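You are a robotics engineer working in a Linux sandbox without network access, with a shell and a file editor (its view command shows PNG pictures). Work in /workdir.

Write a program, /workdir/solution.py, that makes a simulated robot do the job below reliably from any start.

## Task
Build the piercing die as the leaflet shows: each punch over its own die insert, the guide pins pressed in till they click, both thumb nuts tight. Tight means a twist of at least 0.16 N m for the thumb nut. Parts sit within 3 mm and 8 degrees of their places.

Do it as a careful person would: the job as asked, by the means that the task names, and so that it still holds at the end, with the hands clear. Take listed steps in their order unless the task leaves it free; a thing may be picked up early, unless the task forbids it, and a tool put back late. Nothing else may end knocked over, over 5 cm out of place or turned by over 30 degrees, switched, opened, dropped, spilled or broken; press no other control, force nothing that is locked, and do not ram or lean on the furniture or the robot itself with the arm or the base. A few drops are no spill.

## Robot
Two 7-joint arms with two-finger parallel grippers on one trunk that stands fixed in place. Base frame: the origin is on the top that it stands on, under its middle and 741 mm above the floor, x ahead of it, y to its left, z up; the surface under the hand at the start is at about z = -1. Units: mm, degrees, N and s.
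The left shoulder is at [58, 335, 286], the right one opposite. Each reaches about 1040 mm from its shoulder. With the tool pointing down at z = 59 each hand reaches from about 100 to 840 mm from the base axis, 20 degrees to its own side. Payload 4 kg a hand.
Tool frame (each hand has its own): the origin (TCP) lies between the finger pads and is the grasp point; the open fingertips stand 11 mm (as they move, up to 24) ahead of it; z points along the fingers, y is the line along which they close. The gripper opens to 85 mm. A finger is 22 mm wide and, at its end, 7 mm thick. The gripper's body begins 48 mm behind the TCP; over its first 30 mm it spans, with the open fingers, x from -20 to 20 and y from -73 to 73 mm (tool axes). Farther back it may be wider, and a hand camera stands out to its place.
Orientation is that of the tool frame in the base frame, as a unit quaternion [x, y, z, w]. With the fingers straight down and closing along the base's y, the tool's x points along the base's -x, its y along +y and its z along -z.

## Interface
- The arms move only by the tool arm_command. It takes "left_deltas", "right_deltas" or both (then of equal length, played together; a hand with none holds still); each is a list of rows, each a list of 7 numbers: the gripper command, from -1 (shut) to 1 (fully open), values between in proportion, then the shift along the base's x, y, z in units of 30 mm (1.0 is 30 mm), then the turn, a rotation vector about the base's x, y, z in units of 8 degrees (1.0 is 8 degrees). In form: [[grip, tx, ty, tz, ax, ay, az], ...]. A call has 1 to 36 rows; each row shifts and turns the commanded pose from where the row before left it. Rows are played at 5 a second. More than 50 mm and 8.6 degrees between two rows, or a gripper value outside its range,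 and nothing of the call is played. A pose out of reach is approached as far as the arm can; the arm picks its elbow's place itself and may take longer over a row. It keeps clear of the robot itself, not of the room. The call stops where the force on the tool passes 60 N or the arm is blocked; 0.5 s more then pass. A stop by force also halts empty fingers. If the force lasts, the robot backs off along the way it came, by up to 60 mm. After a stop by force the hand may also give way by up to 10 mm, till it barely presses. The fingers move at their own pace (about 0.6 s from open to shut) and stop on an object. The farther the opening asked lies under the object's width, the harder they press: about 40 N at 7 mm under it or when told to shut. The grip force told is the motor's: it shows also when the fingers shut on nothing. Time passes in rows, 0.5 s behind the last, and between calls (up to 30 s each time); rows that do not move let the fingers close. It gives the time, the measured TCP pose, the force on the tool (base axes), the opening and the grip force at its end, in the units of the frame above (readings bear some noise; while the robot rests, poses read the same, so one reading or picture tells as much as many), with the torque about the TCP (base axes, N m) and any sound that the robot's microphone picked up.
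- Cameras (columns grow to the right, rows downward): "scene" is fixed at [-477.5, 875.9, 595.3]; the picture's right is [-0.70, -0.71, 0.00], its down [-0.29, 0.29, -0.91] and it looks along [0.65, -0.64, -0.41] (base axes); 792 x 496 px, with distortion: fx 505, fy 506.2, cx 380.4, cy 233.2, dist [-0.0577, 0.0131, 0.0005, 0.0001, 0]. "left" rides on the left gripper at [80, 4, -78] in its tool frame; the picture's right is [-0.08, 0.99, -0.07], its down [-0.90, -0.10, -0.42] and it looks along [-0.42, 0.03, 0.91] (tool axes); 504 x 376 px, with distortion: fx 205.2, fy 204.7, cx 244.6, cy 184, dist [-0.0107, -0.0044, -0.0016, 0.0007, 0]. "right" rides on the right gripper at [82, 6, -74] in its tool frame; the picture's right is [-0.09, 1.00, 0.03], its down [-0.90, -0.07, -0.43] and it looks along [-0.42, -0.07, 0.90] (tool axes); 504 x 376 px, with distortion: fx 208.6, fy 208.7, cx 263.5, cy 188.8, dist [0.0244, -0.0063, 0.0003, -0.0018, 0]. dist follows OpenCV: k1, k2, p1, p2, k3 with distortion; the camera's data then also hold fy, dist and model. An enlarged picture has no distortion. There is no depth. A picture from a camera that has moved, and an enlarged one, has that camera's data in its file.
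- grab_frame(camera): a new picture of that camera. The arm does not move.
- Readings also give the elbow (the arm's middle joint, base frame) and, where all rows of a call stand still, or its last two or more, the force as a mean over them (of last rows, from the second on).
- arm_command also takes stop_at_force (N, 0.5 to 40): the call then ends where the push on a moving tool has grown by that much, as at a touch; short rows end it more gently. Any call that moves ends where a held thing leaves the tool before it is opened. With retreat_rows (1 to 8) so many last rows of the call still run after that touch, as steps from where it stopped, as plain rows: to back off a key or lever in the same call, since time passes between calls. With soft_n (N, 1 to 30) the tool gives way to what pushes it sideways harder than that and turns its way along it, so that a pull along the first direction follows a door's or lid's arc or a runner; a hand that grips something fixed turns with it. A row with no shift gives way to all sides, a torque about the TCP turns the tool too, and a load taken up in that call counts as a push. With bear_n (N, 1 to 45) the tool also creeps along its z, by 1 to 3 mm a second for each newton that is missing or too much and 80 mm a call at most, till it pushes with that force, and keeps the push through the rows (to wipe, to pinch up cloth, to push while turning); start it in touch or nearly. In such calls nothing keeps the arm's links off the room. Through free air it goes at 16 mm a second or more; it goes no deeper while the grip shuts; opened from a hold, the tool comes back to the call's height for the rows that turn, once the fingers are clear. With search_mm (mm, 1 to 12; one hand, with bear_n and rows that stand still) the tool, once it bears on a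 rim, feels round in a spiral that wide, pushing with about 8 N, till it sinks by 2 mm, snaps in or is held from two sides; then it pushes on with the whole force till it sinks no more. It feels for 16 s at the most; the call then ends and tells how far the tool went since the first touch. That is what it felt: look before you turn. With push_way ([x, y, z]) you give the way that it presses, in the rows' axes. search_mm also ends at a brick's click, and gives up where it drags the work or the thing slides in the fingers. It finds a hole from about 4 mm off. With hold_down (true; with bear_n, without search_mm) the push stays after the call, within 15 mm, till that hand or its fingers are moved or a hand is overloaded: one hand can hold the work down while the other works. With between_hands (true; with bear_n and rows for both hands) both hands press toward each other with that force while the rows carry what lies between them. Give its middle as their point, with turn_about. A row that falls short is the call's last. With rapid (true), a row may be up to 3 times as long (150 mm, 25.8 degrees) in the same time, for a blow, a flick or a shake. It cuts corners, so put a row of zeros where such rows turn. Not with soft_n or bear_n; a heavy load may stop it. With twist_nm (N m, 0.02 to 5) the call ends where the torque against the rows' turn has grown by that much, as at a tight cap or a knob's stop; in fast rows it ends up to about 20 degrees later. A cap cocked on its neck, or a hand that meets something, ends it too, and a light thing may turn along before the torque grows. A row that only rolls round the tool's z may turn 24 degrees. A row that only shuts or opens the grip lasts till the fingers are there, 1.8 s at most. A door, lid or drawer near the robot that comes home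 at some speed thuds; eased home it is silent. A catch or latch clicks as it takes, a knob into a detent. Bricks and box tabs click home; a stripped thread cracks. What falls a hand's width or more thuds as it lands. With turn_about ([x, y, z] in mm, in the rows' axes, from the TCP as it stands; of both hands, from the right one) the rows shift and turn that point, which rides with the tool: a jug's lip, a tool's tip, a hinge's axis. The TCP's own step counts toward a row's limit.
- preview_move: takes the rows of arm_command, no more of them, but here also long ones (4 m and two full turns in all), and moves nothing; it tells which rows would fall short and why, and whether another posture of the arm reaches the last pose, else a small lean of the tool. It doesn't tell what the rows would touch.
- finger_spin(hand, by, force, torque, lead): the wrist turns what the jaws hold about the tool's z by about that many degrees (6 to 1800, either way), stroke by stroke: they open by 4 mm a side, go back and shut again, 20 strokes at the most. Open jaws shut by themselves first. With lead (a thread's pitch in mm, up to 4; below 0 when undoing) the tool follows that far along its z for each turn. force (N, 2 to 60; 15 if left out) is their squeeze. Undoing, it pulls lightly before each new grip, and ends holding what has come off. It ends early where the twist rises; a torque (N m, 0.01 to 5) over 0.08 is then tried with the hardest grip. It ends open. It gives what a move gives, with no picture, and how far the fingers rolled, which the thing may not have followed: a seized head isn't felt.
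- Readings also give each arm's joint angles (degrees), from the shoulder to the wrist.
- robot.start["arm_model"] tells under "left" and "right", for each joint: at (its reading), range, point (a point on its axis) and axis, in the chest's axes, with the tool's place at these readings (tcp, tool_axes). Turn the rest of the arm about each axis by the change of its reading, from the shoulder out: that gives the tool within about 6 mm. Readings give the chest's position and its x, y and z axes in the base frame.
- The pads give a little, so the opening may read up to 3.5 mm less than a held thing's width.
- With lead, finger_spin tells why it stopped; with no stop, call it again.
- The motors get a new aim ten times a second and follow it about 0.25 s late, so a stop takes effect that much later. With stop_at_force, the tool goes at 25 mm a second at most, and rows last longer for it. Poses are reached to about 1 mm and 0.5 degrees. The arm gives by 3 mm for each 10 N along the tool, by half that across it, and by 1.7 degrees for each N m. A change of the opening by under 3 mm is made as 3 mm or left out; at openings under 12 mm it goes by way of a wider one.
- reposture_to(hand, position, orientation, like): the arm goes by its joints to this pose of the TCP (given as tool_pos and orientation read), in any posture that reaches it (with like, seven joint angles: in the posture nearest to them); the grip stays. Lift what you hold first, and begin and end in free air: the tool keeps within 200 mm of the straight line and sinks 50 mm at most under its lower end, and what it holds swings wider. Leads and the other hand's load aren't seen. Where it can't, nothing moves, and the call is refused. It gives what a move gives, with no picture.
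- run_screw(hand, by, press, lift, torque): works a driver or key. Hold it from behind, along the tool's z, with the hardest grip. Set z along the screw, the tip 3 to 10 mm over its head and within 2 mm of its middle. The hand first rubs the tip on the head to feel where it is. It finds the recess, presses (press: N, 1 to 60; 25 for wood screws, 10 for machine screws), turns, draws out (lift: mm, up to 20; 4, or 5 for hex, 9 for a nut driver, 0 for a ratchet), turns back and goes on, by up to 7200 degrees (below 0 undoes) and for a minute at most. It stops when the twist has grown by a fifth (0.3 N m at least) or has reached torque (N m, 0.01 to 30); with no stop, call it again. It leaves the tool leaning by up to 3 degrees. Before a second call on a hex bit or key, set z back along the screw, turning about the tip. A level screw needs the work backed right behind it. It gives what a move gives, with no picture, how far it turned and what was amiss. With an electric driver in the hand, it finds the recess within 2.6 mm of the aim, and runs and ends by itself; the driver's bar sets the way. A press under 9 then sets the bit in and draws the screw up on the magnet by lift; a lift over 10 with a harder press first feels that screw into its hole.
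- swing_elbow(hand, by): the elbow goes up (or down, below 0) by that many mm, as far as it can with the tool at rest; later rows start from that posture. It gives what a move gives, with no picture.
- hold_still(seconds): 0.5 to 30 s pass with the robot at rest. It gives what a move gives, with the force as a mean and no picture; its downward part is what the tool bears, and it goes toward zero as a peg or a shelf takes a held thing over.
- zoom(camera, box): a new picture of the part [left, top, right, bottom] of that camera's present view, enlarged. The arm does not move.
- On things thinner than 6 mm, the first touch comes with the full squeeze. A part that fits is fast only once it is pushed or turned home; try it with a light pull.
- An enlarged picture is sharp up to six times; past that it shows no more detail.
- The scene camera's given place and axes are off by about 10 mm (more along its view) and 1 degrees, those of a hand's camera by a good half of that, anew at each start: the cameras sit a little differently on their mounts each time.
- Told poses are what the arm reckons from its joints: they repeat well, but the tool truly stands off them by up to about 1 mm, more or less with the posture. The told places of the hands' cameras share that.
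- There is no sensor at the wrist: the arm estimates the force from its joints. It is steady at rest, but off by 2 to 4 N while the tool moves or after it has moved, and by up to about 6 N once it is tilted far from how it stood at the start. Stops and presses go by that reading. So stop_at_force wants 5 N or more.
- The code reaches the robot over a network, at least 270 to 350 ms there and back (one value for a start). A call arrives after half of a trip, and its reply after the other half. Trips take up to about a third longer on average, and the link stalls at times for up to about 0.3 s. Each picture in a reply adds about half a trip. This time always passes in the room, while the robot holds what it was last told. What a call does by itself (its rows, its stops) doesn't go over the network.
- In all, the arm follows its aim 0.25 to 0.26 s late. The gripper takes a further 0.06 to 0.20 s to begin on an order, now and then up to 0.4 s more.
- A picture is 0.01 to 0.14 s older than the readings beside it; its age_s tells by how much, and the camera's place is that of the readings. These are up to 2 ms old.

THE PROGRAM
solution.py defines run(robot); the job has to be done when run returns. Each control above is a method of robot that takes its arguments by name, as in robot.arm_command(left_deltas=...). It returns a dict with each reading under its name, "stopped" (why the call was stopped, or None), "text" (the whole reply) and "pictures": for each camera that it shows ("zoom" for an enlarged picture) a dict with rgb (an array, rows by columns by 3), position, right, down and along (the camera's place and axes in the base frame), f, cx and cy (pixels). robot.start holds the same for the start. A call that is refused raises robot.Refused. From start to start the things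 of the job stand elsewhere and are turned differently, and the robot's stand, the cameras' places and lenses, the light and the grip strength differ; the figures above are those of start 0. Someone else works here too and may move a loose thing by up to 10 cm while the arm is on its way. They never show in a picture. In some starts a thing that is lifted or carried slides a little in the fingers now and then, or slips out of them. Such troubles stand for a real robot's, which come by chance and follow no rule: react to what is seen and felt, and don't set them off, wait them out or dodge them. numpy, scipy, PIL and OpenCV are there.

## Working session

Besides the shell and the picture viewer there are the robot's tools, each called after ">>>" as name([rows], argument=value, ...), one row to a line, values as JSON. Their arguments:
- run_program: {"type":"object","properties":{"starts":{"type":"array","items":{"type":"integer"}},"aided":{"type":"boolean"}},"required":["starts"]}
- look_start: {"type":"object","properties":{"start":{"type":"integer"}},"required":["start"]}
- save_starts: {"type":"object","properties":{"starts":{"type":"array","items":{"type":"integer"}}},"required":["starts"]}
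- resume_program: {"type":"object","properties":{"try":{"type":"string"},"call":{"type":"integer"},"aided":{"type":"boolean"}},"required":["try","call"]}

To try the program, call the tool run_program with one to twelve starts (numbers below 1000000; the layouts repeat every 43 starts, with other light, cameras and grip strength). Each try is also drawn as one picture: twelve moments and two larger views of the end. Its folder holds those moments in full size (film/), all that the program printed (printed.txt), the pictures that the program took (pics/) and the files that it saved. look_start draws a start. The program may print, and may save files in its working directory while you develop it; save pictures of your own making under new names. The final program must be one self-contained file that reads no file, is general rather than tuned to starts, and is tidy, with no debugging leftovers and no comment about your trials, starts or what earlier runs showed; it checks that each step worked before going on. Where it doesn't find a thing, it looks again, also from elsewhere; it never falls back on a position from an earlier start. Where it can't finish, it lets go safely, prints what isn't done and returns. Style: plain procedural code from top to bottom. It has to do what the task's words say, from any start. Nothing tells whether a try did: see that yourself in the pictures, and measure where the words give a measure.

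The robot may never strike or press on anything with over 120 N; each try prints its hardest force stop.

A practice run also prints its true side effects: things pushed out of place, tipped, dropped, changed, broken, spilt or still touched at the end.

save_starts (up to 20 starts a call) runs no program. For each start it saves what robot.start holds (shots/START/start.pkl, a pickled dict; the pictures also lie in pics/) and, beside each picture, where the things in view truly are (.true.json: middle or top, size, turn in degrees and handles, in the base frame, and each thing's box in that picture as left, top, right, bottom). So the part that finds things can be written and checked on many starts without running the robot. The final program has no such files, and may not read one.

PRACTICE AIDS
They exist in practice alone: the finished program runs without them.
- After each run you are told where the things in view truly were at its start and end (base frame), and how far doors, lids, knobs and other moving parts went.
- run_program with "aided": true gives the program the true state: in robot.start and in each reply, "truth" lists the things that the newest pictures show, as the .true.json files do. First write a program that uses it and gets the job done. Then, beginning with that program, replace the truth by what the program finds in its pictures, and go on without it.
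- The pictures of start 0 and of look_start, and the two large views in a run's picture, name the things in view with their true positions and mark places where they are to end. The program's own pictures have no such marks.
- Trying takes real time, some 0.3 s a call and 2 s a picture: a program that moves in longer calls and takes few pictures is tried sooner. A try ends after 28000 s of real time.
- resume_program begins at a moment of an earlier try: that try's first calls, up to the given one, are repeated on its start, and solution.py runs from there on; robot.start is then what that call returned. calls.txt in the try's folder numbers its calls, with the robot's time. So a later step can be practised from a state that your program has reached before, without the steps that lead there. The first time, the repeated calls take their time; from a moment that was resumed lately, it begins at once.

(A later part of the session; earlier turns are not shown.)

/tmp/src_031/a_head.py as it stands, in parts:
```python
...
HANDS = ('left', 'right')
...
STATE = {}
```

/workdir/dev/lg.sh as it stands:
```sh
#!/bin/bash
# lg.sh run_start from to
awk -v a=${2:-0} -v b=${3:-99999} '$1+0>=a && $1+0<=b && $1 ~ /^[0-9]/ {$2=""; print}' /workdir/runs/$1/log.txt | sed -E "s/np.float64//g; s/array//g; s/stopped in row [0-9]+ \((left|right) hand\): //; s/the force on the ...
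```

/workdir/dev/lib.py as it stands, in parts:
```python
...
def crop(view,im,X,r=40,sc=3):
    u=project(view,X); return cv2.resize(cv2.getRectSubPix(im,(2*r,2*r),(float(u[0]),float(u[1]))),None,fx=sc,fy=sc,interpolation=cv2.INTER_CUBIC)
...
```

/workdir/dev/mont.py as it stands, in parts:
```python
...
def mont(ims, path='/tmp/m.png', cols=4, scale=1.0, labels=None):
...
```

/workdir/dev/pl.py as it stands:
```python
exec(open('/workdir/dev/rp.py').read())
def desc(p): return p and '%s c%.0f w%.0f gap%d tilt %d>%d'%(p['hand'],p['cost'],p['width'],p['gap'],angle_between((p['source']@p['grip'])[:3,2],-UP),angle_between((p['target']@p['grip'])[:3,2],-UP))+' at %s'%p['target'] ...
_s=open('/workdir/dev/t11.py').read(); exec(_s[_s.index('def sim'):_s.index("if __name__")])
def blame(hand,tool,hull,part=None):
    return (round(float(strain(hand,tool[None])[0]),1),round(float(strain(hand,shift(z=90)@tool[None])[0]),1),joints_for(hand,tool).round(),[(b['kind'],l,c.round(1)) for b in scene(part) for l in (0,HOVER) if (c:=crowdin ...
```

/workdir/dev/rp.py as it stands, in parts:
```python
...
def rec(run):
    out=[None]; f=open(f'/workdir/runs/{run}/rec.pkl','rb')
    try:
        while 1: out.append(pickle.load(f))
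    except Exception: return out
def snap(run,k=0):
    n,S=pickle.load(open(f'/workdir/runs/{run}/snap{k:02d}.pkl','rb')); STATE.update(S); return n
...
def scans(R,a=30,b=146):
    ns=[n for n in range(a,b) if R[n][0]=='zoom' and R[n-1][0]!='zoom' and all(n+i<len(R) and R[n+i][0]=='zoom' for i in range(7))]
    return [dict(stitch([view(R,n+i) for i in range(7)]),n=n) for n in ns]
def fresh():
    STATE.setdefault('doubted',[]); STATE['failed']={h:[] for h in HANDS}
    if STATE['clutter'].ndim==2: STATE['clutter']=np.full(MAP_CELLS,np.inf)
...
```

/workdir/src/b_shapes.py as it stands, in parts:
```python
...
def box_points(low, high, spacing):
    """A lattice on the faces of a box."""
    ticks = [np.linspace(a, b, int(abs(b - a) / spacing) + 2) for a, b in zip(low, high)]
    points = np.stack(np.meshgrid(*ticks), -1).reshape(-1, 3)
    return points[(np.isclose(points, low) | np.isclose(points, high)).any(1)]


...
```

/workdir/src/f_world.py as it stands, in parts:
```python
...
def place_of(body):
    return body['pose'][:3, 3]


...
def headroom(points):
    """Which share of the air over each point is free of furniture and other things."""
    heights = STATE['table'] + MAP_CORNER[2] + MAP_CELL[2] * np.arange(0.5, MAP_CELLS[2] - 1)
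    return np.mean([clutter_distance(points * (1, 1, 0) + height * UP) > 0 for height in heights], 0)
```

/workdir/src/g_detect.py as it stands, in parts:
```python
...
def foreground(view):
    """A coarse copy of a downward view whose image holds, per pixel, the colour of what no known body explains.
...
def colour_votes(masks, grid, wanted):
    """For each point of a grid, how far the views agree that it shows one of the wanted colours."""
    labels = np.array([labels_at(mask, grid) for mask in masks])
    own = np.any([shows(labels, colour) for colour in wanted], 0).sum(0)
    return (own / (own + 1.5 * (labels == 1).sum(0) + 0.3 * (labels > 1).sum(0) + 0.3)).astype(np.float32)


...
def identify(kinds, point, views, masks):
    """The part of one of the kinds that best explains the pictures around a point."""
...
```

>>> run_program(starts=[54,55,56,57,58,59,60,61])

```text
start 54: the program ran to its end; ended at 2680 s after 1224 calls; force stops 0; side effects: none; picture: runs/039_start54/film.png
truly, at the start (base frame, mm): die shoe middle [310.0, -82.0, 50.0], turned -85.0 degrees; small round die insert middle [218.0, 239.0, 18.0], turned -93.0 degrees; small round piercing punch middle [166.0, 302.0, 21.0], turned -62.0 degrees; square die insert middle [324.0, 101.0, 6.0], turned 145.0 degrees; square piercing punch middle [304.0, 217.0, 33.0], turned -61.0 degrees; large round die insert middle [390.0, 268.0, 18.0], turned -42.0 degrees; large round piercing punch middle [395.0, 164.0, 33.0], turned 25.0 degrees; pillar spacer middle [305.0, 301.0, 15.0], turned -91.0 degrees; urethane spring middle [433.0, 244.0, 19.0], turned -83.0 degrees; pillar spacer middle [197.0, 344.0, 3.0], turned 126.0 degrees; urethane spring middle [544.0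, 157.0, 19.0], turned 114.0 degrees; stripper plate middle [467.0, -400.0, 19.0], turned -86.0 degrees; punch holder plate middle [342.0, -461.0, 20.0], turned -72.0 degrees; backing plate middle [400.0, -436.0, 19.0], turned 107.0 degrees; guide pin middle [538.0, 273.0, 13.0], turned -140.0 degrees; guide pin middle [484.0, 325.0, 13.0], turned -72.0 degrees
truly, at the end (base frame, mm): die shoe middle [310.0, -82.0, 50.0], turned -85.0 degrees; square die insert middle [310.0, -82.0, 16.0], turned 95.0 degrees; square piercing punch middle [310.0, -82.0, 61.0], turned 95.0 degrees; large round die insert middle [313.0, -122.0, 16.0], turned -90.0 degrees; large round piercing punch middle [313.0, -122.0, 61.0], turned 116.0 degrees; pillar spacer middle [303.0, -4.0, 25.0], turned 71.0 degrees; urethane spring middle [317.0, -159.0, 53.0], turned -85.0 degrees; pillar spacer middle [317.0, -159.0, 25.0], turned -169.0 degrees; urethane spring middle [302.0, -4.0, 53.0], turned 71.0 degrees; pillar collar middle [303.0, -4.0, 82.0], turned 16.0 degrees; stripper plate middle [309.0, -82.0, 37.0], turned -85.0 degrees; punch holder plate middle [310.0, -82.0, 71.0], turned -85.0 degrees; backing plate middle [310.0, -82.0, 92.0], turned -85.0 degrees; guide pin middle [264.0, -47.0, 20.0], turned -151.0 degrees; thumb nut middle [303.0, -4.0, 104.0], turned -134.0 degrees; guide pin middle [271.0, -124.0, 20.0], turned 45.0 degrees
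The die is built.

start 55: the program ran to its end; ended at 1871 s after 1306 calls; force stops 0; side effects: ds die large on the floor; picture: runs/039_start55/film.png
truly, at the start (base frame, mm): die shoe middle [299.0, -169.0, 47.0], turned -157.0 degrees; small round die insert middle [206.0, 316.0, 3.0], turned 102.0 degrees; small round piercing punch middle [235.0, 113.0, 18.0], turned 152.0 degrees; square die insert middle [301.0, 333.0, 15.0], turned 16.0 degrees; square piercing punch middle [322.0, 131.0, 30.0], turned -1.0 degrees; large round die insert middle [188.0, -426.0, 15.0], turned -142.0 degrees; large round piercing punch middle [379.0, 95.0, 18.0], turned -32.0 degrees; pillar spacer middle [196.0, 197.0, 0.0], turned 111.0 degrees; urethane spring middle [171.0, -358.0, 16.0], turned 3.0 degrees; pillar spacer middle [471.0, 319.0, 12.0], turned 167.0 degrees; urethane spring middle [494.0, 231.0, 16.0], turned 122.0 degrees; pillar collar middle [313.0, 236.0, 10.0], turned 117.0 degrees; stripper plate middle [413.0, -477.0, 16.0], turned 61.0 degrees; punch holder plate middle [320.0, -462.0, 17.0], turned 74.0 degrees; backing plate middle [245.0, -436.0, 16.0], turned -104.0 degrees; guide pin middle [559.0, 305.0, 11.0], turned 156.0 degrees
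truly, at the end (base frame, mm): die shoe middle [299.0, -169.0, 47.0], turned -157.0 degrees; small round die insert middle [335.0, -154.0, 13.0], turned 20.0 degrees; small round piercing punch middle [235.0, 113.0, 18.0], turned 152.0 degrees; square die insert middle [299.0, -169.0, 13.0], turned -157.0 degrees; square piercing punch middle [322.0, 131.0, 30.0], turned -1.0 degrees; large round piercing punch middle [379.0, 95.0, 18.0], turned -32.0 degrees; pillar spacer middle [196.0, 197.0, 0.0], turned 111.0 degrees; urethane spring middle [171.0, -358.0, 16.0], turned 3.0 degrees; pillar collar middle [60.0, -414.0, -2.0], turned 172.0 degrees; pillar spacer middle [471.0, 319.0, 12.0], turned 167.0 degrees; urethane spring middle [494.0, 231.0, 16.0], turned 122.0 degrees; pillar collar middle [313.0, 236.0, 10.0], turned 117.0 degrees; stripper plate middle [413.0, -477.0, 16.0], turned 61.0 degrees; punch holder plate middle [320.0, -462.0, 17.0], turned 74.0 degrees; backing plate middle [245.0, -436.0, 16.0], turned -104.0 degrees; guide pin middle [557.0, 305.0, 11.0], turned -177.0 degrees
Stopped: no large insert was found. Not fitted: large insert, guide pin, guide pin, spacer, spacer, stripper plate, spring, spring, holder plate, small punch, square punch, large punch, collar, collar, backing plate, thumb nut, thumb nut

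start 56: the program ran to its end; ended at 2693 s after 1169 calls; force stops 0; side effects: none; picture: runs/039_start56/film.png
truly, at the start (base frame, mm): die shoe middle [329.0, -200.0, 48.0], turned -153.0 degrees; small round die insert middle [179.0, 148.0, 16.0], turned -32.0 degrees; small round piercing punch middle [185.0, 270.0, 32.0], turned 170.0 degrees; square die insert middle [277.0, 183.0, 16.0], turned 26.0 degrees; square piercing punch middle [325.0, 169.0, 32.0], turned -87.0 degrees; large round die insert middle [339.0, 63.0, 16.0], turned -118.0 degrees; large round piercing punch middle [254.0, 25.0, 20.0], turned 85.0 degrees; pillar spacer middle [121.0, 181.0, 1.0], turned -67.0 degrees; urethane spring middle [435.0, 207.0, 18.0], turned -150.0 degrees; pillar collar middle [95.0, -552.0, 0.0], turned -92.0 degrees; pillar spacer middle [194.0, 36.0, 1.0], turned 85.0 degrees; urethane spring middle [403.0, 271.0, 18.0], turned -140.0 degrees; pillar collar middle [156.0, -459.0, 12.0], turned -6.0 degrees; stripper plate middle [427.0, -500.0, 17.0], turned 81.0 degrees; punch holder plate middle [249.0, -525.0, 18.0], turned -89.0 degrees; backing plate middle [333.0, -526.0, 17.0], turned -74.0 degrees
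truly, at the end (base frame, mm): die shoe middle [329.0, -200.0, 48.0], turned -153.0 degrees; small round piercing punch middle [364.0, -183.0, 60.0], turned -138.0 degrees; square die insert middle [329.0, -200.0, 14.0], turned -63.0 degrees; square piercing punch middle [329.0, -200.0, 60.0], turned 27.0 degrees; large round die insert middle [293.0, -219.0, 14.0], turned 131.0 degrees; large round piercing punch middle [293.0, -219.0, 60.0], turned 37.0 degrees; urethane spring middle [398.0, -165.0, 52.0], turned -148.0 degrees; urethane spring middle [260.0, -235.0, 52.0], turned -67.0 degrees; stripper plate middle [328.0, -200.0, 35.0], turned -153.0 degrees; punch holder plate middle [329.0, -200.0, 69.0], turned -153.0 degrees; backing plate middle [328.0, -200.0, 91.0], turned 27.0 degrees; guide pin middle [345.0, -145.0, 18.0], turned 10.0 degrees; thumb nut middle [259.0, -235.0, 102.0], turned -4.0 degrees; guide pin middle [275.0, -180.0, 18.0], turned 64.0 degrees; thumb nut middle [398.0, -165.0, 102.0], turned -157.0 degrees; orange t-shirt middle [210.0, 505.0, 34.0], its own corners (two of the hem, then the upper outer ends) [[101.0, 505.0, 1.0], [228.0, 517.0, -5.0], [114.0, 401.0, 4.0], [133.0, 573.0, -6.0]], the middle of its top edge [329.0, 485.0, -1.0], 13% lying open
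The die is built.

start 57: the program ran to its end; ended at 4633 s after 3226 calls; force stops 0; side effects: none; picture: runs/039_start57/film.png
truly, at the start (base frame, mm): die shoe middle [372.0, -85.0, 49.0], turned -165.0 degrees; small round die insert middle [218.0, 228.0, 5.0], turned 169.0 degrees; small round piercing punch middle [226.0, 395.0, 20.0], turned 149.0 degrees; square die insert middle [341.0, 289.0, 17.0], turned -149.0 degrees; square piercing punch middle [438.0, 301.0, 32.0], turned -91.0 degrees; large round die insert middle [338.0, 138.0, 5.0], turned 18.0 degrees; large round piercing punch middle [373.0, 268.0, 32.0], turned -84.0 degrees; pillar spacer middle [228.0, 273.0, 2.0], turned -61.0 degrees; urethane spring middle [512.0, 125.0, 6.0], turned 161.0 degrees; pillar collar middle [49.0, -231.0, 0.0], turned -150.0 degrees; pillar spacer middle [499.0, 304.0, 14.0], turned -55.0 degrees; urethane spring middle [310.0, 391.0, 18.0], turned 173.0 degrees; stripper plate middle [263.0, -417.0, 18.0], turned 81.0 degrees; punch holder plate middle [415.0, -443.0, 19.0], turned 74.0 degrees; backing plate middle [349.0, -435.0, 18.0], turned -107.0 degrees; guide pin middle [573.0, 308.0, 13.0], turned -97.0 degrees
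truly, at the end (base frame, mm): die shoe middle [372.0, -85.0, 49.0], turned -165.0 degrees; small round die insert middle [410.0, -75.0, 15.0], turned 65.0 degrees; small round piercing punch middle [410.0, -75.0, 60.0], turned -152.0 degrees; square die insert middle [372.0, -85.0, 15.0], turned -74.0 degrees; square piercing punch middle [372.0, -85.0, 60.0], turned -75.0 degrees; large round die insert middle [333.0, -95.0, 15.0], turned 20.0 degrees; large round piercing punch middle [333.0, -96.0, 60.0], turned -125.0 degrees; pillar spacer middle [297.0, -105.0, 24.0], turned -132.0 degrees; urethane spring middle [447.0, -65.0, 52.0], turned 157.0 degrees; pillar spacer middle [447.0, -65.0, 24.0], turned -83.0 degrees; urethane spring middle [297.0, -105.0, 52.0], turned 136.0 degrees; pillar collar middle [447.0, -65.0, 81.0], turned -164.0 degrees; stripper plate middle [372.0, -85.0, 36.0], turned -165.0 degrees; punch holder plate middle [372.0, -85.0, 70.0], turned -165.0 degrees; backing plate middle [349.0, -435.0, 18.0], turned -107.0 degrees; guide pin middle [399.0, -35.0, 19.0], turned 45.0 degrees
Stopped: no collar was found. Not fitted: collar, backing plate, thumb nut, thumb nut

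start 58: the program ran to its end; ended at 2839 s after 1326 calls; force stops 1, the hardest at 60 N; side effects: none; picture: runs/039_start58/film.png
truly, at the start (base frame, mm): die shoe middle [340.0, -196.0, 50.0], turned -13.0 degrees; small round die insert middle [174.0, 191.0, 6.0], turned 91.0 degrees; small round piercing punch middle [362.0, 98.0, 34.0], turned 25.0 degrees; square die insert middle [260.0, 204.0, 18.0], turned -109.0 degrees; square piercing punch middle [223.0, 174.0, 34.0], turned 163.0 degrees; large round die insert middle [324.0, -581.0, 18.0], turned 50.0 degrees; large round piercing punch middle [285.0, 14.0, 5.0], turned 26.0 degrees; pillar spacer middle [486.0, 165.0, 15.0], turned 150.0 degrees; urethane spring middle [244.0, 43.0, 20.0], turned -167.0 degrees; pillar spacer middle [316.0, 147.0, 15.0], turned -152.0 degrees; urethane spring middle [526.0, 75.0, 20.0], turned -17.0 degrees; pillar collar middle [240.0, -437.0, 1.0], turned -132.0 degrees; stripper plate middle [394.0, -547.0, 19.0], turned 93.0 degrees; punch holder plate middle [524.0, -502.0, 20.0], turned 93.0 degrees; backing plate middle [460.0, -526.0, 19.0], turned 96.0 degrees; guide pin middle [481.0, 221.0, 14.0], turned -135.0 degrees
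truly, at the end (base frame, mm): die shoe middle [340.0, -196.0, 50.0], turned -13.0 degrees; small round piercing punch middle [302.0, -187.0, 62.0], turned 28.0 degrees; square die insert middle [341.0, -196.0, 16.0], turned 168.0 degrees; square piercing punch middle [341.0, -196.0, 62.0], turned 168.0 degrees; large round die insert middle [380.0, -204.0, 16.0], turned 111.0 degrees; large round piercing punch middle [380.0, -205.0, 62.0], turned 124.0 degrees; pillar spacer middle [417.0, -213.0, 25.0], turned 85.0 degrees; pillar collar middle [416.0, -213.0, 82.0], turned -25.0 degrees; pillar spacer middle [264.0, -179.0, 25.0], turned -170.0 degrees; urethane spring middle [417.0, -213.0, 54.0], turned 47.0 degrees; stripper plate middle [340.0, -196.0, 37.0], turned -13.0 degrees; punch holder plate middle [341.0, -196.0, 71.0], turned -13.0 degrees; backing plate middle [340.0, -196.0, 93.0], turned 167.0 degrees; guide pin middle [293.0, -228.0, 20.0], turned 134.0 degrees; thumb nut middle [416.0, -213.0, 104.0], turned 154.0 degrees; guide pin middle [369.0, -245.0, 20.0], turned 167.0 degrees
The die is built.

start 59: the program ran to its end; ended at 3024 s after 1407 calls; force stops 0; side effects: none; picture: runs/039_start59/film.png
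truly, at the start (base frame, mm): die shoe middle [322.0, 67.0, 46.0], turned -140.0 degrees; small round die insert middle [219.0, 397.0, 2.0], turned 31.0 degrees; small round piercing punch middle [393.0, 308.0, 29.0], turned -70.0 degrees; square die insert middle [343.0, 395.0, 14.0], turned -122.0 degrees; square piercing punch middle [313.0, 525.0, 29.0], turned 177.0 degrees; large round die insert middle [411.0, 383.0, 14.0], turned 147.0 degrees; large round piercing punch middle [396.0, 345.0, 29.0], turned 5.0 degrees; pillar spacer middle [466.0, 310.0, 11.0], turned 160.0 degrees; urethane spring middle [287.0, 309.0, 15.0], turned -17.0 degrees; pillar collar middle [172.0, -309.0, 9.0], turned -28.0 degrees; pillar spacer middle [215.0, 314.0, -1.0], turned 144.0 degrees; urethane spring middle [577.0, 481.0, 15.0], turned 172.0 degrees; pillar collar middle [115.0, -132.0, -3.0], turned -57.0 degrees; stripper plate middle [249.0, -265.0, 15.0], turned 91.0 degrees; punch holder plate middle [410.0, -300.0, 16.0], turned 83.0 degrees; backing plate middle [352.0, -251.0, 15.0], turned 86.0 degrees
truly, at the end (base frame, mm): die shoe middle [322.0, 67.0, 46.0], turned -140.0 degrees; small round piercing punch middle [353.0, 92.0, 57.0], turned -73.0 degrees; square die insert middle [322.0, 66.0, 12.0], turned -141.0 degrees; square piercing punch middle [323.0, 67.0, 57.0], turned -51.0 degrees; large round die insert middle [292.0, 41.0, 12.0], turned -23.0 degrees; large round piercing punch middle [292.0, 41.0, 57.0], turned -7.0 degrees; pillar spacer middle [382.0, 116.0, 21.0], turned -61.0 degrees; urethane spring middle [383.0, 116.0, 49.0], turned -148.0 degrees; pillar spacer middle [262.0, 17.0, 21.0], turned 60.0 degrees; urethane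 spring middle [263.0, 17.0, 49.0], turned 106.0 degrees; pillar collar middle [382.0, 117.0, 78.0], turned -138.0 degrees; stripper plate middle [323.0, 67.0, 33.0], turned -140.0 degrees; punch holder plate middle [322.0, 67.0, 67.0], turned -140.0 degrees; backing plate middle [322.0, 67.0, 88.0], turned -140.0 degrees; guide pin middle [265.0, 74.0, 16.0], turned -62.0 degrees; thumb nut middle [262.0, 17.0, 100.0], turned -54.0 degrees
The die is built.

start 60: the program ran to its end; ended at 3326 s after 1738 calls; force stops 0; side effects: none; picture: runs/039_start60/film.png
truly, at the start (base frame, mm): die shoe middle [215.0, -201.0, 49.0], turned -76.0 degrees; small round die insert middle [226.0, 217.0, 17.0], turned 32.0 degrees; small round piercing punch middle [246.0, 136.0, 32.0], turned 83.0 degrees; square die insert middle [527.0, 226.0, 17.0], turned 108.0 degrees; square piercing punch middle [359.0, -20.0, 20.0], turned 148.0 degrees; large round die insert middle [340.0, 95.0, 17.0], turned -85.0 degrees; large round piercing punch middle [381.0, 28.0, 32.0], turned -153.0 degrees; pillar spacer middle [173.0, 64.0, 2.0], turned -102.0 degrees; urethane spring middle [373.0, 241.0, 18.0], turned 86.0 degrees; pillar spacer middle [185.0, 166.0, 2.0], turned 25.0 degrees; urethane spring middle [345.0, 27.0, 18.0], turned -119.0 degrees; pillar collar middle [85.0, -604.0, 0.0], turned -15.0 degrees; stripper plate middle [284.0, -511.0, 18.0], turned 86.0 degrees; punch holder plate middle [422.0, -566.0, 19.0], turned -95.0 degrees; backing plate middle [364.0, -553.0, 18.0], turned 83.0 degrees; guide pin middle [443.0, 232.0, 13.0], turned 25.0 degrees
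truly, at the end (base frame, mm): die shoe middle [215.0, -201.0, 49.0], turned -76.0 degrees; small round die insert middle [206.0, -163.0, 15.0], turned 28.0 degrees; small round piercing punch middle [246.0, 136.0, 32.0], turned 83.0 degrees; square die insert middle [215.0, -201.0, 15.0], turned -166.0 degrees; square piercing punch middle [359.0, -20.0, 20.0], turned 148.0 degrees; large round die insert middle [224.0, -240.0, 15.0], turned -85.0 degrees; large round piercing punch middle [381.0, 28.0, 32.0], turned -152.0 degrees; urethane spring middle [233.0, -276.0, 52.0], turned -100.0 degrees; pillar collar middle [215.0, -411.0, 12.0], turned -148.0 degrees; urethane spring middle [196.0, -125.0, 52.0], turned -31.0 degrees; pillar collar middle [85.0, -604.0, 0.0], turned -15.0 degrees; stripper plate middle [215.0, -200.0, 36.0], turned -76.0 degrees; punch holder plate middle [313.0, -237.0, -1.0], turned -75.0 degrees; backing plate middle [364.0, -553.0, 18.0], turned 83.0 degrees; guide pin middle [184.0, -249.0, 19.0], turned 27.0 degrees; thumb nut middle [164.0, -490.0, 1.0], turned -7.0 degrees
Stopped: the holder plate would not go into its place. Not fitted: holder plate, small punch, square punch, large punch, collar, collar, backing plate, thumb nut, thumb nut

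start 61: the program ran to its end; ended at 2835 s after 1868 calls; force stops 0; side effects: none; picture: runs/039_start61/film.png
truly, at the start (base frame, mm): die shoe middle [242.0, 82.0, 52.0], turned 160.0 degrees; small round die insert middle [156.0, 349.0, 20.0], turned 81.0 degrees; small round piercing punch middle [175.0, 405.0, 36.0], turned 15.0 degrees; square die insert middle [277.0, 250.0, 8.0], turned 179.0 degrees; square piercing punch middle [217.0, 410.0, 36.0], turned 60.0 degrees; large round die insert middle [340.0, 397.0, 20.0], turned 30.0 degrees; large round piercing punch middle [346.0, 324.0, 36.0], turned -92.0 degrees; pillar spacer middle [194.0, 253.0, 9.0], turned -43.0 degrees; urethane spring middle [427.0, 524.0, 22.0], turned -159.0 degrees; pillar collar middle [174.0, -267.0, 4.0], turned 157.0 degrees; pillar spacer middle [89.0, 421.0, 5.0], turned 30.0 degrees; urethane spring middle [472.0, 332.0, 22.0], turned -60.0 degrees; stripper plate middle [478.0, -307.0, 21.0], turned -82.0 degrees; punch holder plate middle [405.0, -295.0, 22.0], turned 96.0 degrees; backing plate middle [334.0, -326.0, 21.0], turned -92.0 degrees; guide pin middle [396.0, 476.0, 16.0], turned 27.0 degrees
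truly, at the end (base frame, mm): die shoe middle [242.0, 82.0, 52.0], turned 160.0 degrees; small round die insert middle [279.0, 68.0, 18.0], turned -33.0 degrees; small round piercing punch middle [175.0, 405.0, 36.0], turned 15.0 degrees; square die insert middle [242.0, 82.0, 18.0], turned 160.0 degrees; square piercing punch middle [217.0, 410.0, 36.0], turned 60.0 degrees; large round die insert middle [205.0, 95.0, 19.0], turned -30.0 degrees; large round piercing punch middle [346.0, 324.0, 36.0], turned -92.0 degrees; pillar spacer middle [194.0, 253.0, 9.0], turned -43.0 degrees; urethane spring middle [427.0, 524.0, 22.0], turned -159.0 degrees; pillar collar middle [174.0, -267.0, 4.0], turned 157.0 degrees; pillar spacer middle [89.0, 421.0, 5.0], turned 30.0 degrees; urethane spring middle [472.0, 332.0, 22.0], turned -60.0 degrees; pillar collar middle [110.0, -163.0, 4.0], turned 12.0 degrees; stripper plate middle [478.0, -307.0, 21.0], turned -82.0 degrees; punch holder plate middle [405.0, -295.0, 22.0], turned 96.0 degrees; backing plate middle [334.0, -326.0, 21.0], turned -92.0 degrees
Stopped: no guide pin was found. Not fitted: guide pin, spacer, spacer, stripper plate, spring, spring, holder plate, small punch, square punch, large punch, collar, collar, backing plate, thumb nut, thumb nut
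```

```bash
cd /workdir; python dev/an.py '039*' | sed -E 's/(thud|no_travel|no_line_up|retry|seek)@[0-9]+ //g' | cut -c1-700
```

```text
039_start54 | square insert: SLIP@199 DROP@239 set_aside@267 | guide pin: set_aside@395 SLIP@407 set_aside@433 DROP@467 set_aside@495 refused@526 set_aside@559 | spacer: DROP@634 set_aside@663 | stripper plate: DROP@754 | spring: SLIP@822 DROP@823 set_aside@852 | large punch: DROP@1009 | thumb nut: set_aside@1137 | END cpu 254 MB 210 built 19
039_start55 | large insert: DROP@803 | END cpu 287 MB 277 built 2
039_start56 | small insert: DROP@159 | square insert: DROP@242 | guide pin: set_aside@353 set_aside@420 DROP@457 DROP@499 set_aside@527 DROP@541 refused@581 | holder plate: set_aside@746 DROP@782 | square punch: DROP@872 | collar: DROP@963 | thumb nut: set_aside@1066 set_aside@1117 | END cpu 222 MB 209 built 19
039_start57 | guide pin: set_aside@364 DROP@378 set_aside@405 DROP@440 | spacer: DROP@523 set_aside@550 set_aside@550 DROP@563 set_aside@591 DROP@604 refused@645 DROP@674 | square punch: DROP@870 | large punch: DROP@945 set_aside@974 refused@1007 | collar: DROP@1036 set_aside@1065 shove@1065 set_aside@1091 shove@1091 set_aside@1215 shove@1215 set_aside@1601 shove@1601 set_aside@1987 shove@1987 refused@2410 set_aside@2837 shove@2837 | END cpu 659 MB 258 built 15
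039_start58 | small insert: set_aside@160 | large insert: no_recheck@272 | guide pin: set_aside@337 SLIP@351 DROP@352 set_aside@380 SLIP@430 set_aside@501 DROP@516 set_aside@545 refused@582 STOP(eard: snap stopped in row 3 (right hand): the force on the tool passed)@610 | spacer: DROP@656 SLIP@697 DROP@738 refused@776 SLIP@778 set_aside@804 | stripper plate: DROP@863 | large punch: set_aside@1045 | collar: SLIP@1104 DROP@1105 | backing plate: SLIP@1196 | thumb nut: set_aside@1275 | END cpu 316 MB 209 built 19
039_start59 | guide pin: set_aside@318 | spacer: DROP@392 DROP@460 DROP@501 set_aside@529 DROP@565 DROP@607 set_aside@759 | stripper plate: DROP@820 SLIP@860 DROP@901 | spring: DROP@969 set_aside@996 DROP@1010 set_aside@1062 | thumb nut: set_aside@1354 | END cpu 295 MB 213 built 19
039_start60 | small insert: DROP@159 | square insert: SLIP@242 | large insert: DROP@332 | guide pin: set_aside@404 set_aside@424 refused@455 | spacer: no_recheck@561 set_aside@591 DROP@604 set_aside@632 DROP@667 DROP@707 set_aside@734 DROP@747 set_aside@774 | spring: DROP@890 set_aside@1042 | holder plate: DROP@1100 set_aside@1127 shove@1127 set_aside@1159 shove@1159 set_aside@1191 shove@1191 set_aside@1226 shove@1226 set_aside@1258 shove@1258 set_aside@1293 shove@1293 set_aside@1327 shove@1327 set_aside@1359 shove@1359 set_aside@1393 shove@1393 set_aside@1425 shove@1425 set_aside@1460 shove@1460 set_aside@1492 shove@1492 set_aside@1527 shove@1527 set_aside@1561 shove@1561 set_aside@1593 sho
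039_start61 | guide pin: set_aside@346 set_aside@409 DROP@443 set_aside@470 shove@470 set_aside@503 shove@503 set_aside@529 shove@529 set_aside@679 shove@679 set_aside@1075 shove@1075 set_aside@1471 shove@1471 | END cpu 444 MB 267 built 4
```

```bash
cd /workdir; for r in 55 57 61; do echo == $r; W=200 dev/lg.sh 039_start$r 0 99999 | grep " DROP\|plan_shove\|find_parts.*missing \['" | tail -14 | cut -c1-190; done; echo == 60; W=190 dev/lg.sh 039_start60 1090 1300 | grep "DROP\|plan_shove\|saf8"; echo == 58; W=220 dev/lg.sh 039_start58 600 616
```

```text
== 55
623 find_parts (v398 v406 v414 v422) (spacer spacer) (-120.4 -888.9) (680 491.1) -> ([ 152.6 -459.9 10.3] [ 209.6 -369.9 10.3] [ 305.6 -333.9 10.3]) missing ['spacer' 'spacer']
651 find_parts (v625 v635 v645) (spacer spacer) (-27.4 -679.9) (332.6 -239.9) 0.3 -> ([ 146.6 -454.9 10.3] [ 323.6 -334.9 10.3] [ 227.6 -322.9 10.3]) missing ['spacer' 'spacer']
675 find_parts (v653 v661 v669) (spacer spacer) (29.6 -589.9) (389.6 -149.9) 0.3 -> ([ 152.6 -442.9 10.3] [ 251.6 -313.9 10.3]) missing ['spacer' 'spacer']
699 find_parts (v677 v685 v693) (spacer spacer) (125.6 -553.9) (485.6 -113.9) 0.3 -> ([ 173.6 -472.9 22.3]) missing ['spacer']
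803 DROP large insert 7 [ 257. -370. 114.]
830 find_parts (v808 v816 v824) (large insert spacer spacer) (70.7 -590.4) (430.7 -150.4) 0.5 -> ([ 406.7 -590.4 10.3] [ 415.7 -407.4 22.3] [ 289.7 -323.4 22.3]) missing ['large insert' 'spa
854 find_parts (v832 v840 v848) (large insert spacer spacer) (8.3 -646.2) (368.3 -206.2) 0.5 -> ([ 149.3 -466.2 22.3] [ 305.3 -346.2 10.3] [ 206.3 -379.2 10.3]) missing ['large insert' 'spac
952 find_parts (v857 v865 v873 v881) (large insert spacer spacer) (20 -888.8) (680 491.2) -> ([ 416. -573.8 22.3] [ 284. -321.8 10.3]) missing ['large insert']
976 find_parts (v954 v962 v970) (large insert) (236.0 -793.8) (596.0 -353.8) 0.5 -> ([ 410. -592.8 10.3] [ 344. -355.8 22.3]) missing ['large insert']
1000 find_parts (v978 v986 v994) (large insert) (104.0 -541.8) (464.0 -101.8) 0.5 -> ([ 167. -466.8 10.3] [ 200. -382.8 22.3]) missing ['large insert']
1228 find_parts (v1003 v1011 v1019 v1027) (large insert) (-120.5 -888.9) (680 491.1) -> ([ 677.5 -567.9 11.6] [ 263.5 -459.9 22.3] [ 407.5 -573.9 10.3] [ 308.5 -336.9 10.3]) missing ['large 
1255 find_parts (v1231 v1239 v1249) (large insert) (497.5 -787.9) (857.5 -347.9) 0.3 -> ([ 557.5 -679.9 -0.4]) missing ['large insert']
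1281 find_parts (v1259 v1267 v1275) (large insert) (83.5 -679.9) (443.5 -239.9) 0.3 -> ([ 383.5 -592.9 10.3] [ 203.5 -385.9 10.3] [ 233.5 -319.9 10.3]) missing ['large insert']
1305 find_parts (v1283 v1291 v1299) (large insert) (227.5 -793.9) (587.5 -353.9) 0.3 -> ([ 422.5 -601.9 10.3]) missing ['large insert']
== 57
2349 find_parts (v2140 v2148 v2156 v2164) (collar) (-131.2 -804.5) (680 575.5) -> ([408.8 -30.5 35.6] [ 159.8 -444.5 24. ]) missing ['collar']
2375 find_parts (v2352 v2361 v2369) (collar) (228.8 -250.5) (588.8 189.5) 0.3 -> ([426.8 -34.5 35.4]) missing ['collar']
2399 find_parts (v2377 v2385 v2393) (collar) (-20.2 -664.5) (339.8 -224.5) 0.3 -> () missing ['collar']
2451 find_parts (v2428 v2437 v2445) (collar) (267.1 -284.8) (627.1 155.2) 0.5 -> ([417.1 -44.8 23.5]) missing ['collar']
2475 find_parts (v2453 v2461 v2469) (collar) (-25.3 -669.2) (334.7 -229.2) 0.5 -> () missing ['collar']
2573 find_parts (v2478 v2486 v2494 v2502) (collar) (20 -804.3) (680 575.7) -> ([410. -45.3 35.6]) missing ['collar']
2599 find_parts (v2576 v2585 v2593) (collar) (230.0 -265.3) (590.0 174.7) 0.5 -> ([428. -34.3 35.5]) missing ['collar']
2811 find_parts (v2602 v2610 v2618 v2626) (collar) (-131.1 -804.4) (680 575.6) -> ([408.9 -30.4 35.6]) missing ['collar']
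2837 plan_shove <collar [415.7 -46.3 26.9 t90.0 h5.3] m0.55/394> -> (None None None) cpu8
2863 find_parts (v2840 v2849 v2857) (collar) (235.7 -266.3) (595.7 173.7) 0.5 -> ([415.7 -47.3 23.4]) missing ['collar']
2961 find_parts (v2866 v2874 v2882 v2890) (collar) (20 -804.2) (680 575.8) -> ([416. -30.2 35.6]) missing ['collar']
2987 find_parts (v2964 v2973 v2981) (collar) (236.0 -250.2) (596.0 189.8) 0.5 -> ([404. -52.2 23.4] [428. -52.2 94.4]) missing ['collar']
3199 find_parts (v2990 v2998 v3006 v3014) (collar) (-130.9 -804.4) (680 575.6) -> ([409.1 -30.4 35.6]) missing ['collar']
3225 find_parts (v3202 v3211 v3219) (collar) (229.1 -250.4) (589.1 189.6) 0.3 -> ([415.1 -43.4 35.3]) missing ['collar']
== 61
803 find_parts (v708 v716 v724 v732) (guide pin) (20 -637.8) (680 742.2) -> ([494. 37.2 16.7]) missing ['guide pin']
829 find_parts (v806 v814 v823) (guide pin) (314.0 -182.8) (674.0 257.2) 0.5 -> ([500. 27.2 16.7]) missing ['guide pin']
1049 find_parts (v832 v840 v848 v856) (guide pin small punch square punch) (-129.3 -637.6) (680 742.4) -> ([494.7 22.4 4.7] [ 320.7 -229.6 27.8]) missing ['guide pin']
1075 plan_shove <guide pin [499.9 28.7 3.7 t90.0 h-11.8] m0.63/261> -> (None None None) cpu4
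1101 find_parts (v1078 v1086 v1095) (guide pin) (319.9 -191.3) (679.9 248.7) 0.5 -> ([499.9 24.7 16.7]) missing ['guide pin']
1199 find_parts (v1104 v1112 v1120 v1128) (guide pin) (20 -637.8) (680 742.2) -> ([497. 22.2 4.7]) missing ['guide pin']
1225 find_parts (v1202 v1210 v1219) (guide pin) (317.0 -197.8) (677.0 242.2) 0.5 -> ([500. 39.2 16.7]) missing ['guide pin']
1445 find_parts (v1228 v1236 v1244 v1252) (guide pin small punch square punch) (-129.7 -637.6) (680 742.4) -> ([497.3 22.4 4.7]) missing ['guide pin']
1471 plan_shove <guide pin [499.9 29.0 3.7 t90.0 h167.4] m0.63/409> -> (None None None) cpu4
1497 find_parts (v1474 v1482 v1491) (guide pin) (319.9 -191.0) (679.9 249.0) 0.5 -> ([496.9 25. 4.7]) missing ['guide pin']
1595 find_parts (v1500 v1508 v1516 v1524) (guide pin) (20 -637.8) (680 742.2) -> ([494. 37.2 16.7]) missing ['guide pin']
1621 find_parts (v1598 v1606 v1615) (guide pin) (314.0 -182.8) (674.0 257.2) 0.5 -> ([491. 15.2 4.7]) missing ['guide pin']
1841 find_parts (v1624 v1632 v1640 v1648) (guide pin small punch square punch) (-129.5 -637.6) (680 742.4) -> ([497.5 22.4 4.7]) missing ['guide pin']
1867 find_parts (v1844 v1852 v1861) (guide pin) (317.5 -197.6) (677.5 242.4) 0.3 -> ([500.5 39.4 16.7]) missing ['guide pin']
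== 60
1093 . arm {saf8} [422.4 -556.4 38.5] F [-1.5 2.1 -0.1] w 49.9
1100 DROP holder plate 21 [ 277. -212. 161.]
1127 plan_shove <holder plate [312.4 -236.4 -1.6 h-74.7] m0.71/1990> -> (right [292.5 -348.6 21.5 t142.0 h-15.0] [ 9.1 33.8 0. ]) cpu10
1131 . arm {saf8} [292.2 -348.8 21.3] F [-0.5 2.0 1.2] w 0.0
1132 . arm {saf8} [302.3 -315.2 22.0] F [-2.2 0.5 0.5] w 0.0
1159 plan_shove <holder plate [311.9 -236.4 -1.6 h-74.7] m0.79/2976> -> (right [284.2 -352.3 22.2 t155.0 h-75.0] [ 9.1 33.8 0. ]) cpu14
1163 . arm {saf8} [284.5 -352.1 22.2] F [-1.4 1.9 -0.9] w 0.0
1164 . arm {saf8} [293.3 -318.2 21.9] F [-2.1 -0.2 -0.6] w 0.0
1191 plan_shove <holder plate [312.1 -236.5 -1.6 h-74.7] m0.82/2976> -> (left [287.6 -347.5 19.7 t180.0 h-15.0] [ 9.1 33.8 0. ]) cpu14
1197 . arm {saf8} [287.7 -347.0 19.1] F [-1.4 0.7 1.9] w 0.0
1198 . arm {saf8} [297.4 -314.3 19.7] F [-1.0 0.8 -0.5] w 0.0
1226 plan_shove <holder plate [312.2 -236.4 -1.6 h-74.7] m0.82/2974> -> (right [289.0 -344.5 22.2 t155.0 h15.0] [ 9.1 33.8 0. ]) cpu14
1230 . arm {saf8} [289.3 -344.3 22.1] F [-2.5 1.1 0.6] w 0.0
1231 . arm {saf8} [298.4 -310.7 22.2] F [-2.4 0.8 -0.3] w 0.0
1258 plan_shove <holder plate [312.1 -236.4 -1.6 h-74.7] m0.82/2976> -> (left [289.6 -339.7 19.7 t180.0 h-75.0] [ 9.1 33.8 0. ]) cpu15
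1264 . arm {saf8} [289.9 -339.8 19.1] F [-1.2 1.0 1.3] w 0.0
1265 . arm {saf8} [299.7 -305.7 20.0] F [-1.4 -0.8 -0.3] w 0.0
1293 plan_shove <holder plate [311.9 -236.4 -1.6 h-74.7] m0.82/2976> -> (left [291.9 -342.9 22.2 t155.0 h-135.0] [ 9.1 33.8 0. ]) cpu16
1298 . arm {saf8} [291.7 -342.8 22.2] F [-1.4 0.5 0.3] w 0.0
1299 . arm {saf8} [301.3 -309.5 23.4] F [-2.7 -0.2 -1.7] w 0.0
== 58
602 . arm {saf12} [369.4 -245.2 105.6] F [-0.5 0.5 -1.6] w 22.4
603 shoe v603 True <shoe [340.2 -195.7 16.9 h-12.6] m0.67/1188>
605 . arm {saf12} [369.1 -245.1 69.2] F [0.6 0.4 0.2] w 0.0
606 . arm {saf7} [369.3 -245.5 62.7] F [0.0 1.0 5.3] w 0.0
607 . arm {'bear_n': 10 'soft_n': 2} [369.5 -245.4 62.7] F [-0.4 1.2 8.2] w 0.0
608 . arm {'bear_n': 16 'soft_n': 2} [369.5 -244.8 61.7] F [-1.1 -0.1 16.9] w 0.0
609 . arm {'bear_n': 22 'soft_n': 2} [369.3 -245.1 60.9] F [-1.6 0.8 22.5] w 0.0
610 . arm {'bear_n': 28 'soft_n': 2} [368.7 -245.3 57.2] F [0.0 1.0 1.4] w 0.0 heard: snap the force on the tool passed its limit at 60 N (the readings are from after the stop)
614 shoe v614 True <shoe [340.1 -195.8 17.0 h-12.6] m0.69/1123>
615 seen_in_place (guide pin (39 -42 3) 0) 6.1 -> <guide pin [39.0 -41.9 3.6 t0.1 h0.0] m0.98/118>
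615 < fit_part -> True cpu2
615 > do_step (spacer (-78 0 8) 89)
615 > fit_part <spacer [315.9 146.8 13.6 h-1.5] m0.64/831> (spacer (-78 0 8) 89) fn
```

```bash
cd /workdir; W=250 dev/lg.sh 039_start55 0 400 | grep "find_parts\|calibrate\|find_fixture" | cut -c1-250; cat > /tmp/t6.py <<'EOF'
exec(open('/workdir/dev/pl.py').read())
R=rec('039_start55'); snap('039_start55',0); fresh(); STATE['robot']=None
V=scans(R,30,146); STATE['loose']=[p for p in STATE['loose'] if p['kind']!='spacer']
M=[foreground(v) for v in V]; ims=[]
print([STATE['cameras'][h]['grey'] for h in HANDS])
pal=np.uint8([(0,0,0),(90,90,90),(0,0,255),(255,255,255),(255,0,0),(255,255,0),(0,255,255),(255,128,0)])
for P in ((196,197,8.),(471,319,20.)):
    P=np.array(P); b=identify(['spacer'],P,V,M); print(b['merit'],b['match'],place_of(b),headroom(P),colour_votes(M,P+box_points((-6,-6,0),(6,6,0),3)[None],['white']).mean())
    for k in sorted(range(len(V)),key=lambda k:np.linalg.norm(place_of(V[k])-P))[:2]:
        ims+=[crop(V[k],V[k]['image'][...,:3].copy(),P,60,2),crop(M[k],pal[M[k]['image']],P,30,4)]
mont(ims,cols=4)
EOF
python /tmp/t6.py
```

```text
12 find_fixture shoe (v6) (310 150 20) (150 200) range(0 360 5) (-18 0 18) -> <shoe [357.0 119.0 -8.1 h174.7] m0.19/1744>
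20 find_fixture shoe (v14) (310 -100 20) (150 200) range(0 360 5) (-18 0 18) -> <shoe [302.1 -176.5 10.0 h-156.5] m0.81/1701>
20 find_fixture leaflet (v6 v14) (520 -176.5 -5.0) (110 180) arr -> <leaflet [501.5 -133.5 -3.8 t60.9 h-5.8] m0.92/925>
34 calibrate left -> True (([-1.2 -5. -3.5 0.1 -0.2 0.9]) (1.0005) '<shoe [297.6 -168.8 13.1 h-157.3] m0.81/1701>')
81 calibrate right -> True (([-2.5 8.2 -0.8 0.2 0.1 0.2]) (1.0014) '<shoe [298.9 -169.0 13.6 h-157.2] m0.81/1701>') cpu1
145 find_fixture parts board (v36 v44 v52 v60) (370 181.0 3.6) (150 180) range(-30 31 3) -> <parts board [395.7 230.3 2.4 h-6.6] m0.78/11805>
145 find_fixture plate board (v36 v44 v52 v60) (370 -519.0 3.6) (150 180) range(-30 31 3) -> <plate board [312.9 -447.5 2.3 h-20.4] m0.52/13855>
145 find_fixture leaflet (v36 v44 v52 v60) (520 -169.0 -1.4) (110 180) arr -> <leaflet [496.8 -129.9 -1.9 t60.1 h-7.8] m0.93/2725>
145 find_parts (v36 v44 v52 v60) (small insert square insert large insert guide pin) (20 -889.0) (680 491.0) -> ([ 392. -589. 22.3] [ 149. -451. 10.3] [ 233. -319. 10.3]) missing ['spacer' 'spacer']
169 find_parts (v147 v155 v163) (spacer spacer) (212.0 -809.0) (572.0 -369.0) 0.5 -> ([ 212. -371. 10.3] [ 398. -371. 22.3] [ 422. -578. 22.3]) missing ['spacer' 'spacer']
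197 find_parts (v171 v181 v191) (spacer spacer) (-31.0 -671.0) (329.0 -231.0) 0.5 -> ([ 290. -326. 10.3]) missing ['spacer' 'spacer']
221 find_parts (v199 v207 v215) (spacer spacer) (53.0 -539.0) (413.0 -99.0) 0.5 -> ([ 164. -464. 22.3] [ 314. -341. 10.3]) missing ['spacer' 'spacer']
319 find_parts (v224 v232 v240 v248) (spacer spacer) (20 -888.7) (680 491.3) -> ([ 146. -465.7 10.3] [ 215. -321.7 22.3] [ 305. -327.7 10.3] [ 428. -573.7 10.3]) missing ['spacer' 'spacer']
347 find_parts (v321 v331 v341) (spacer spacer) (-34.0 -685.7) (326.0 -245.7) 0.5 -> ([ 200. -373.7 22.3] [ 305. -343.7 22.3]) missing ['spacer' 'spacer']
371 find_parts (v349 v357 v365) (spacer spacer) (35.0 -541.7) (395.0 -101.7) 0.5 -> ([ 152. -472.7 22.3] [ 263. -316.7 10.3]) missing ['spacer' 'spacer']
395 find_parts (v373 v381 v389) (spacer spacer) (125.0 -547.7) (485.0 -107.7) 0.5 -> ([ 218. -352.7 22.3] [ 308. -331.7 10.3] [ 161. -502.7 10.3]) missing ['spacer' 'spacer']
[array([5.04, 5.06, 4.99], dtype=float32), array([5.33, 5.37, 5.31], dtype=float32)]
0.7108118179864931 0.7108118179864931 [195.09 197.08  -0.37] 1.0 0.13920717
0.6459160988337926 0.6459160988337926 [471.35 318.74  10.39] 1.0 0.16070227
```

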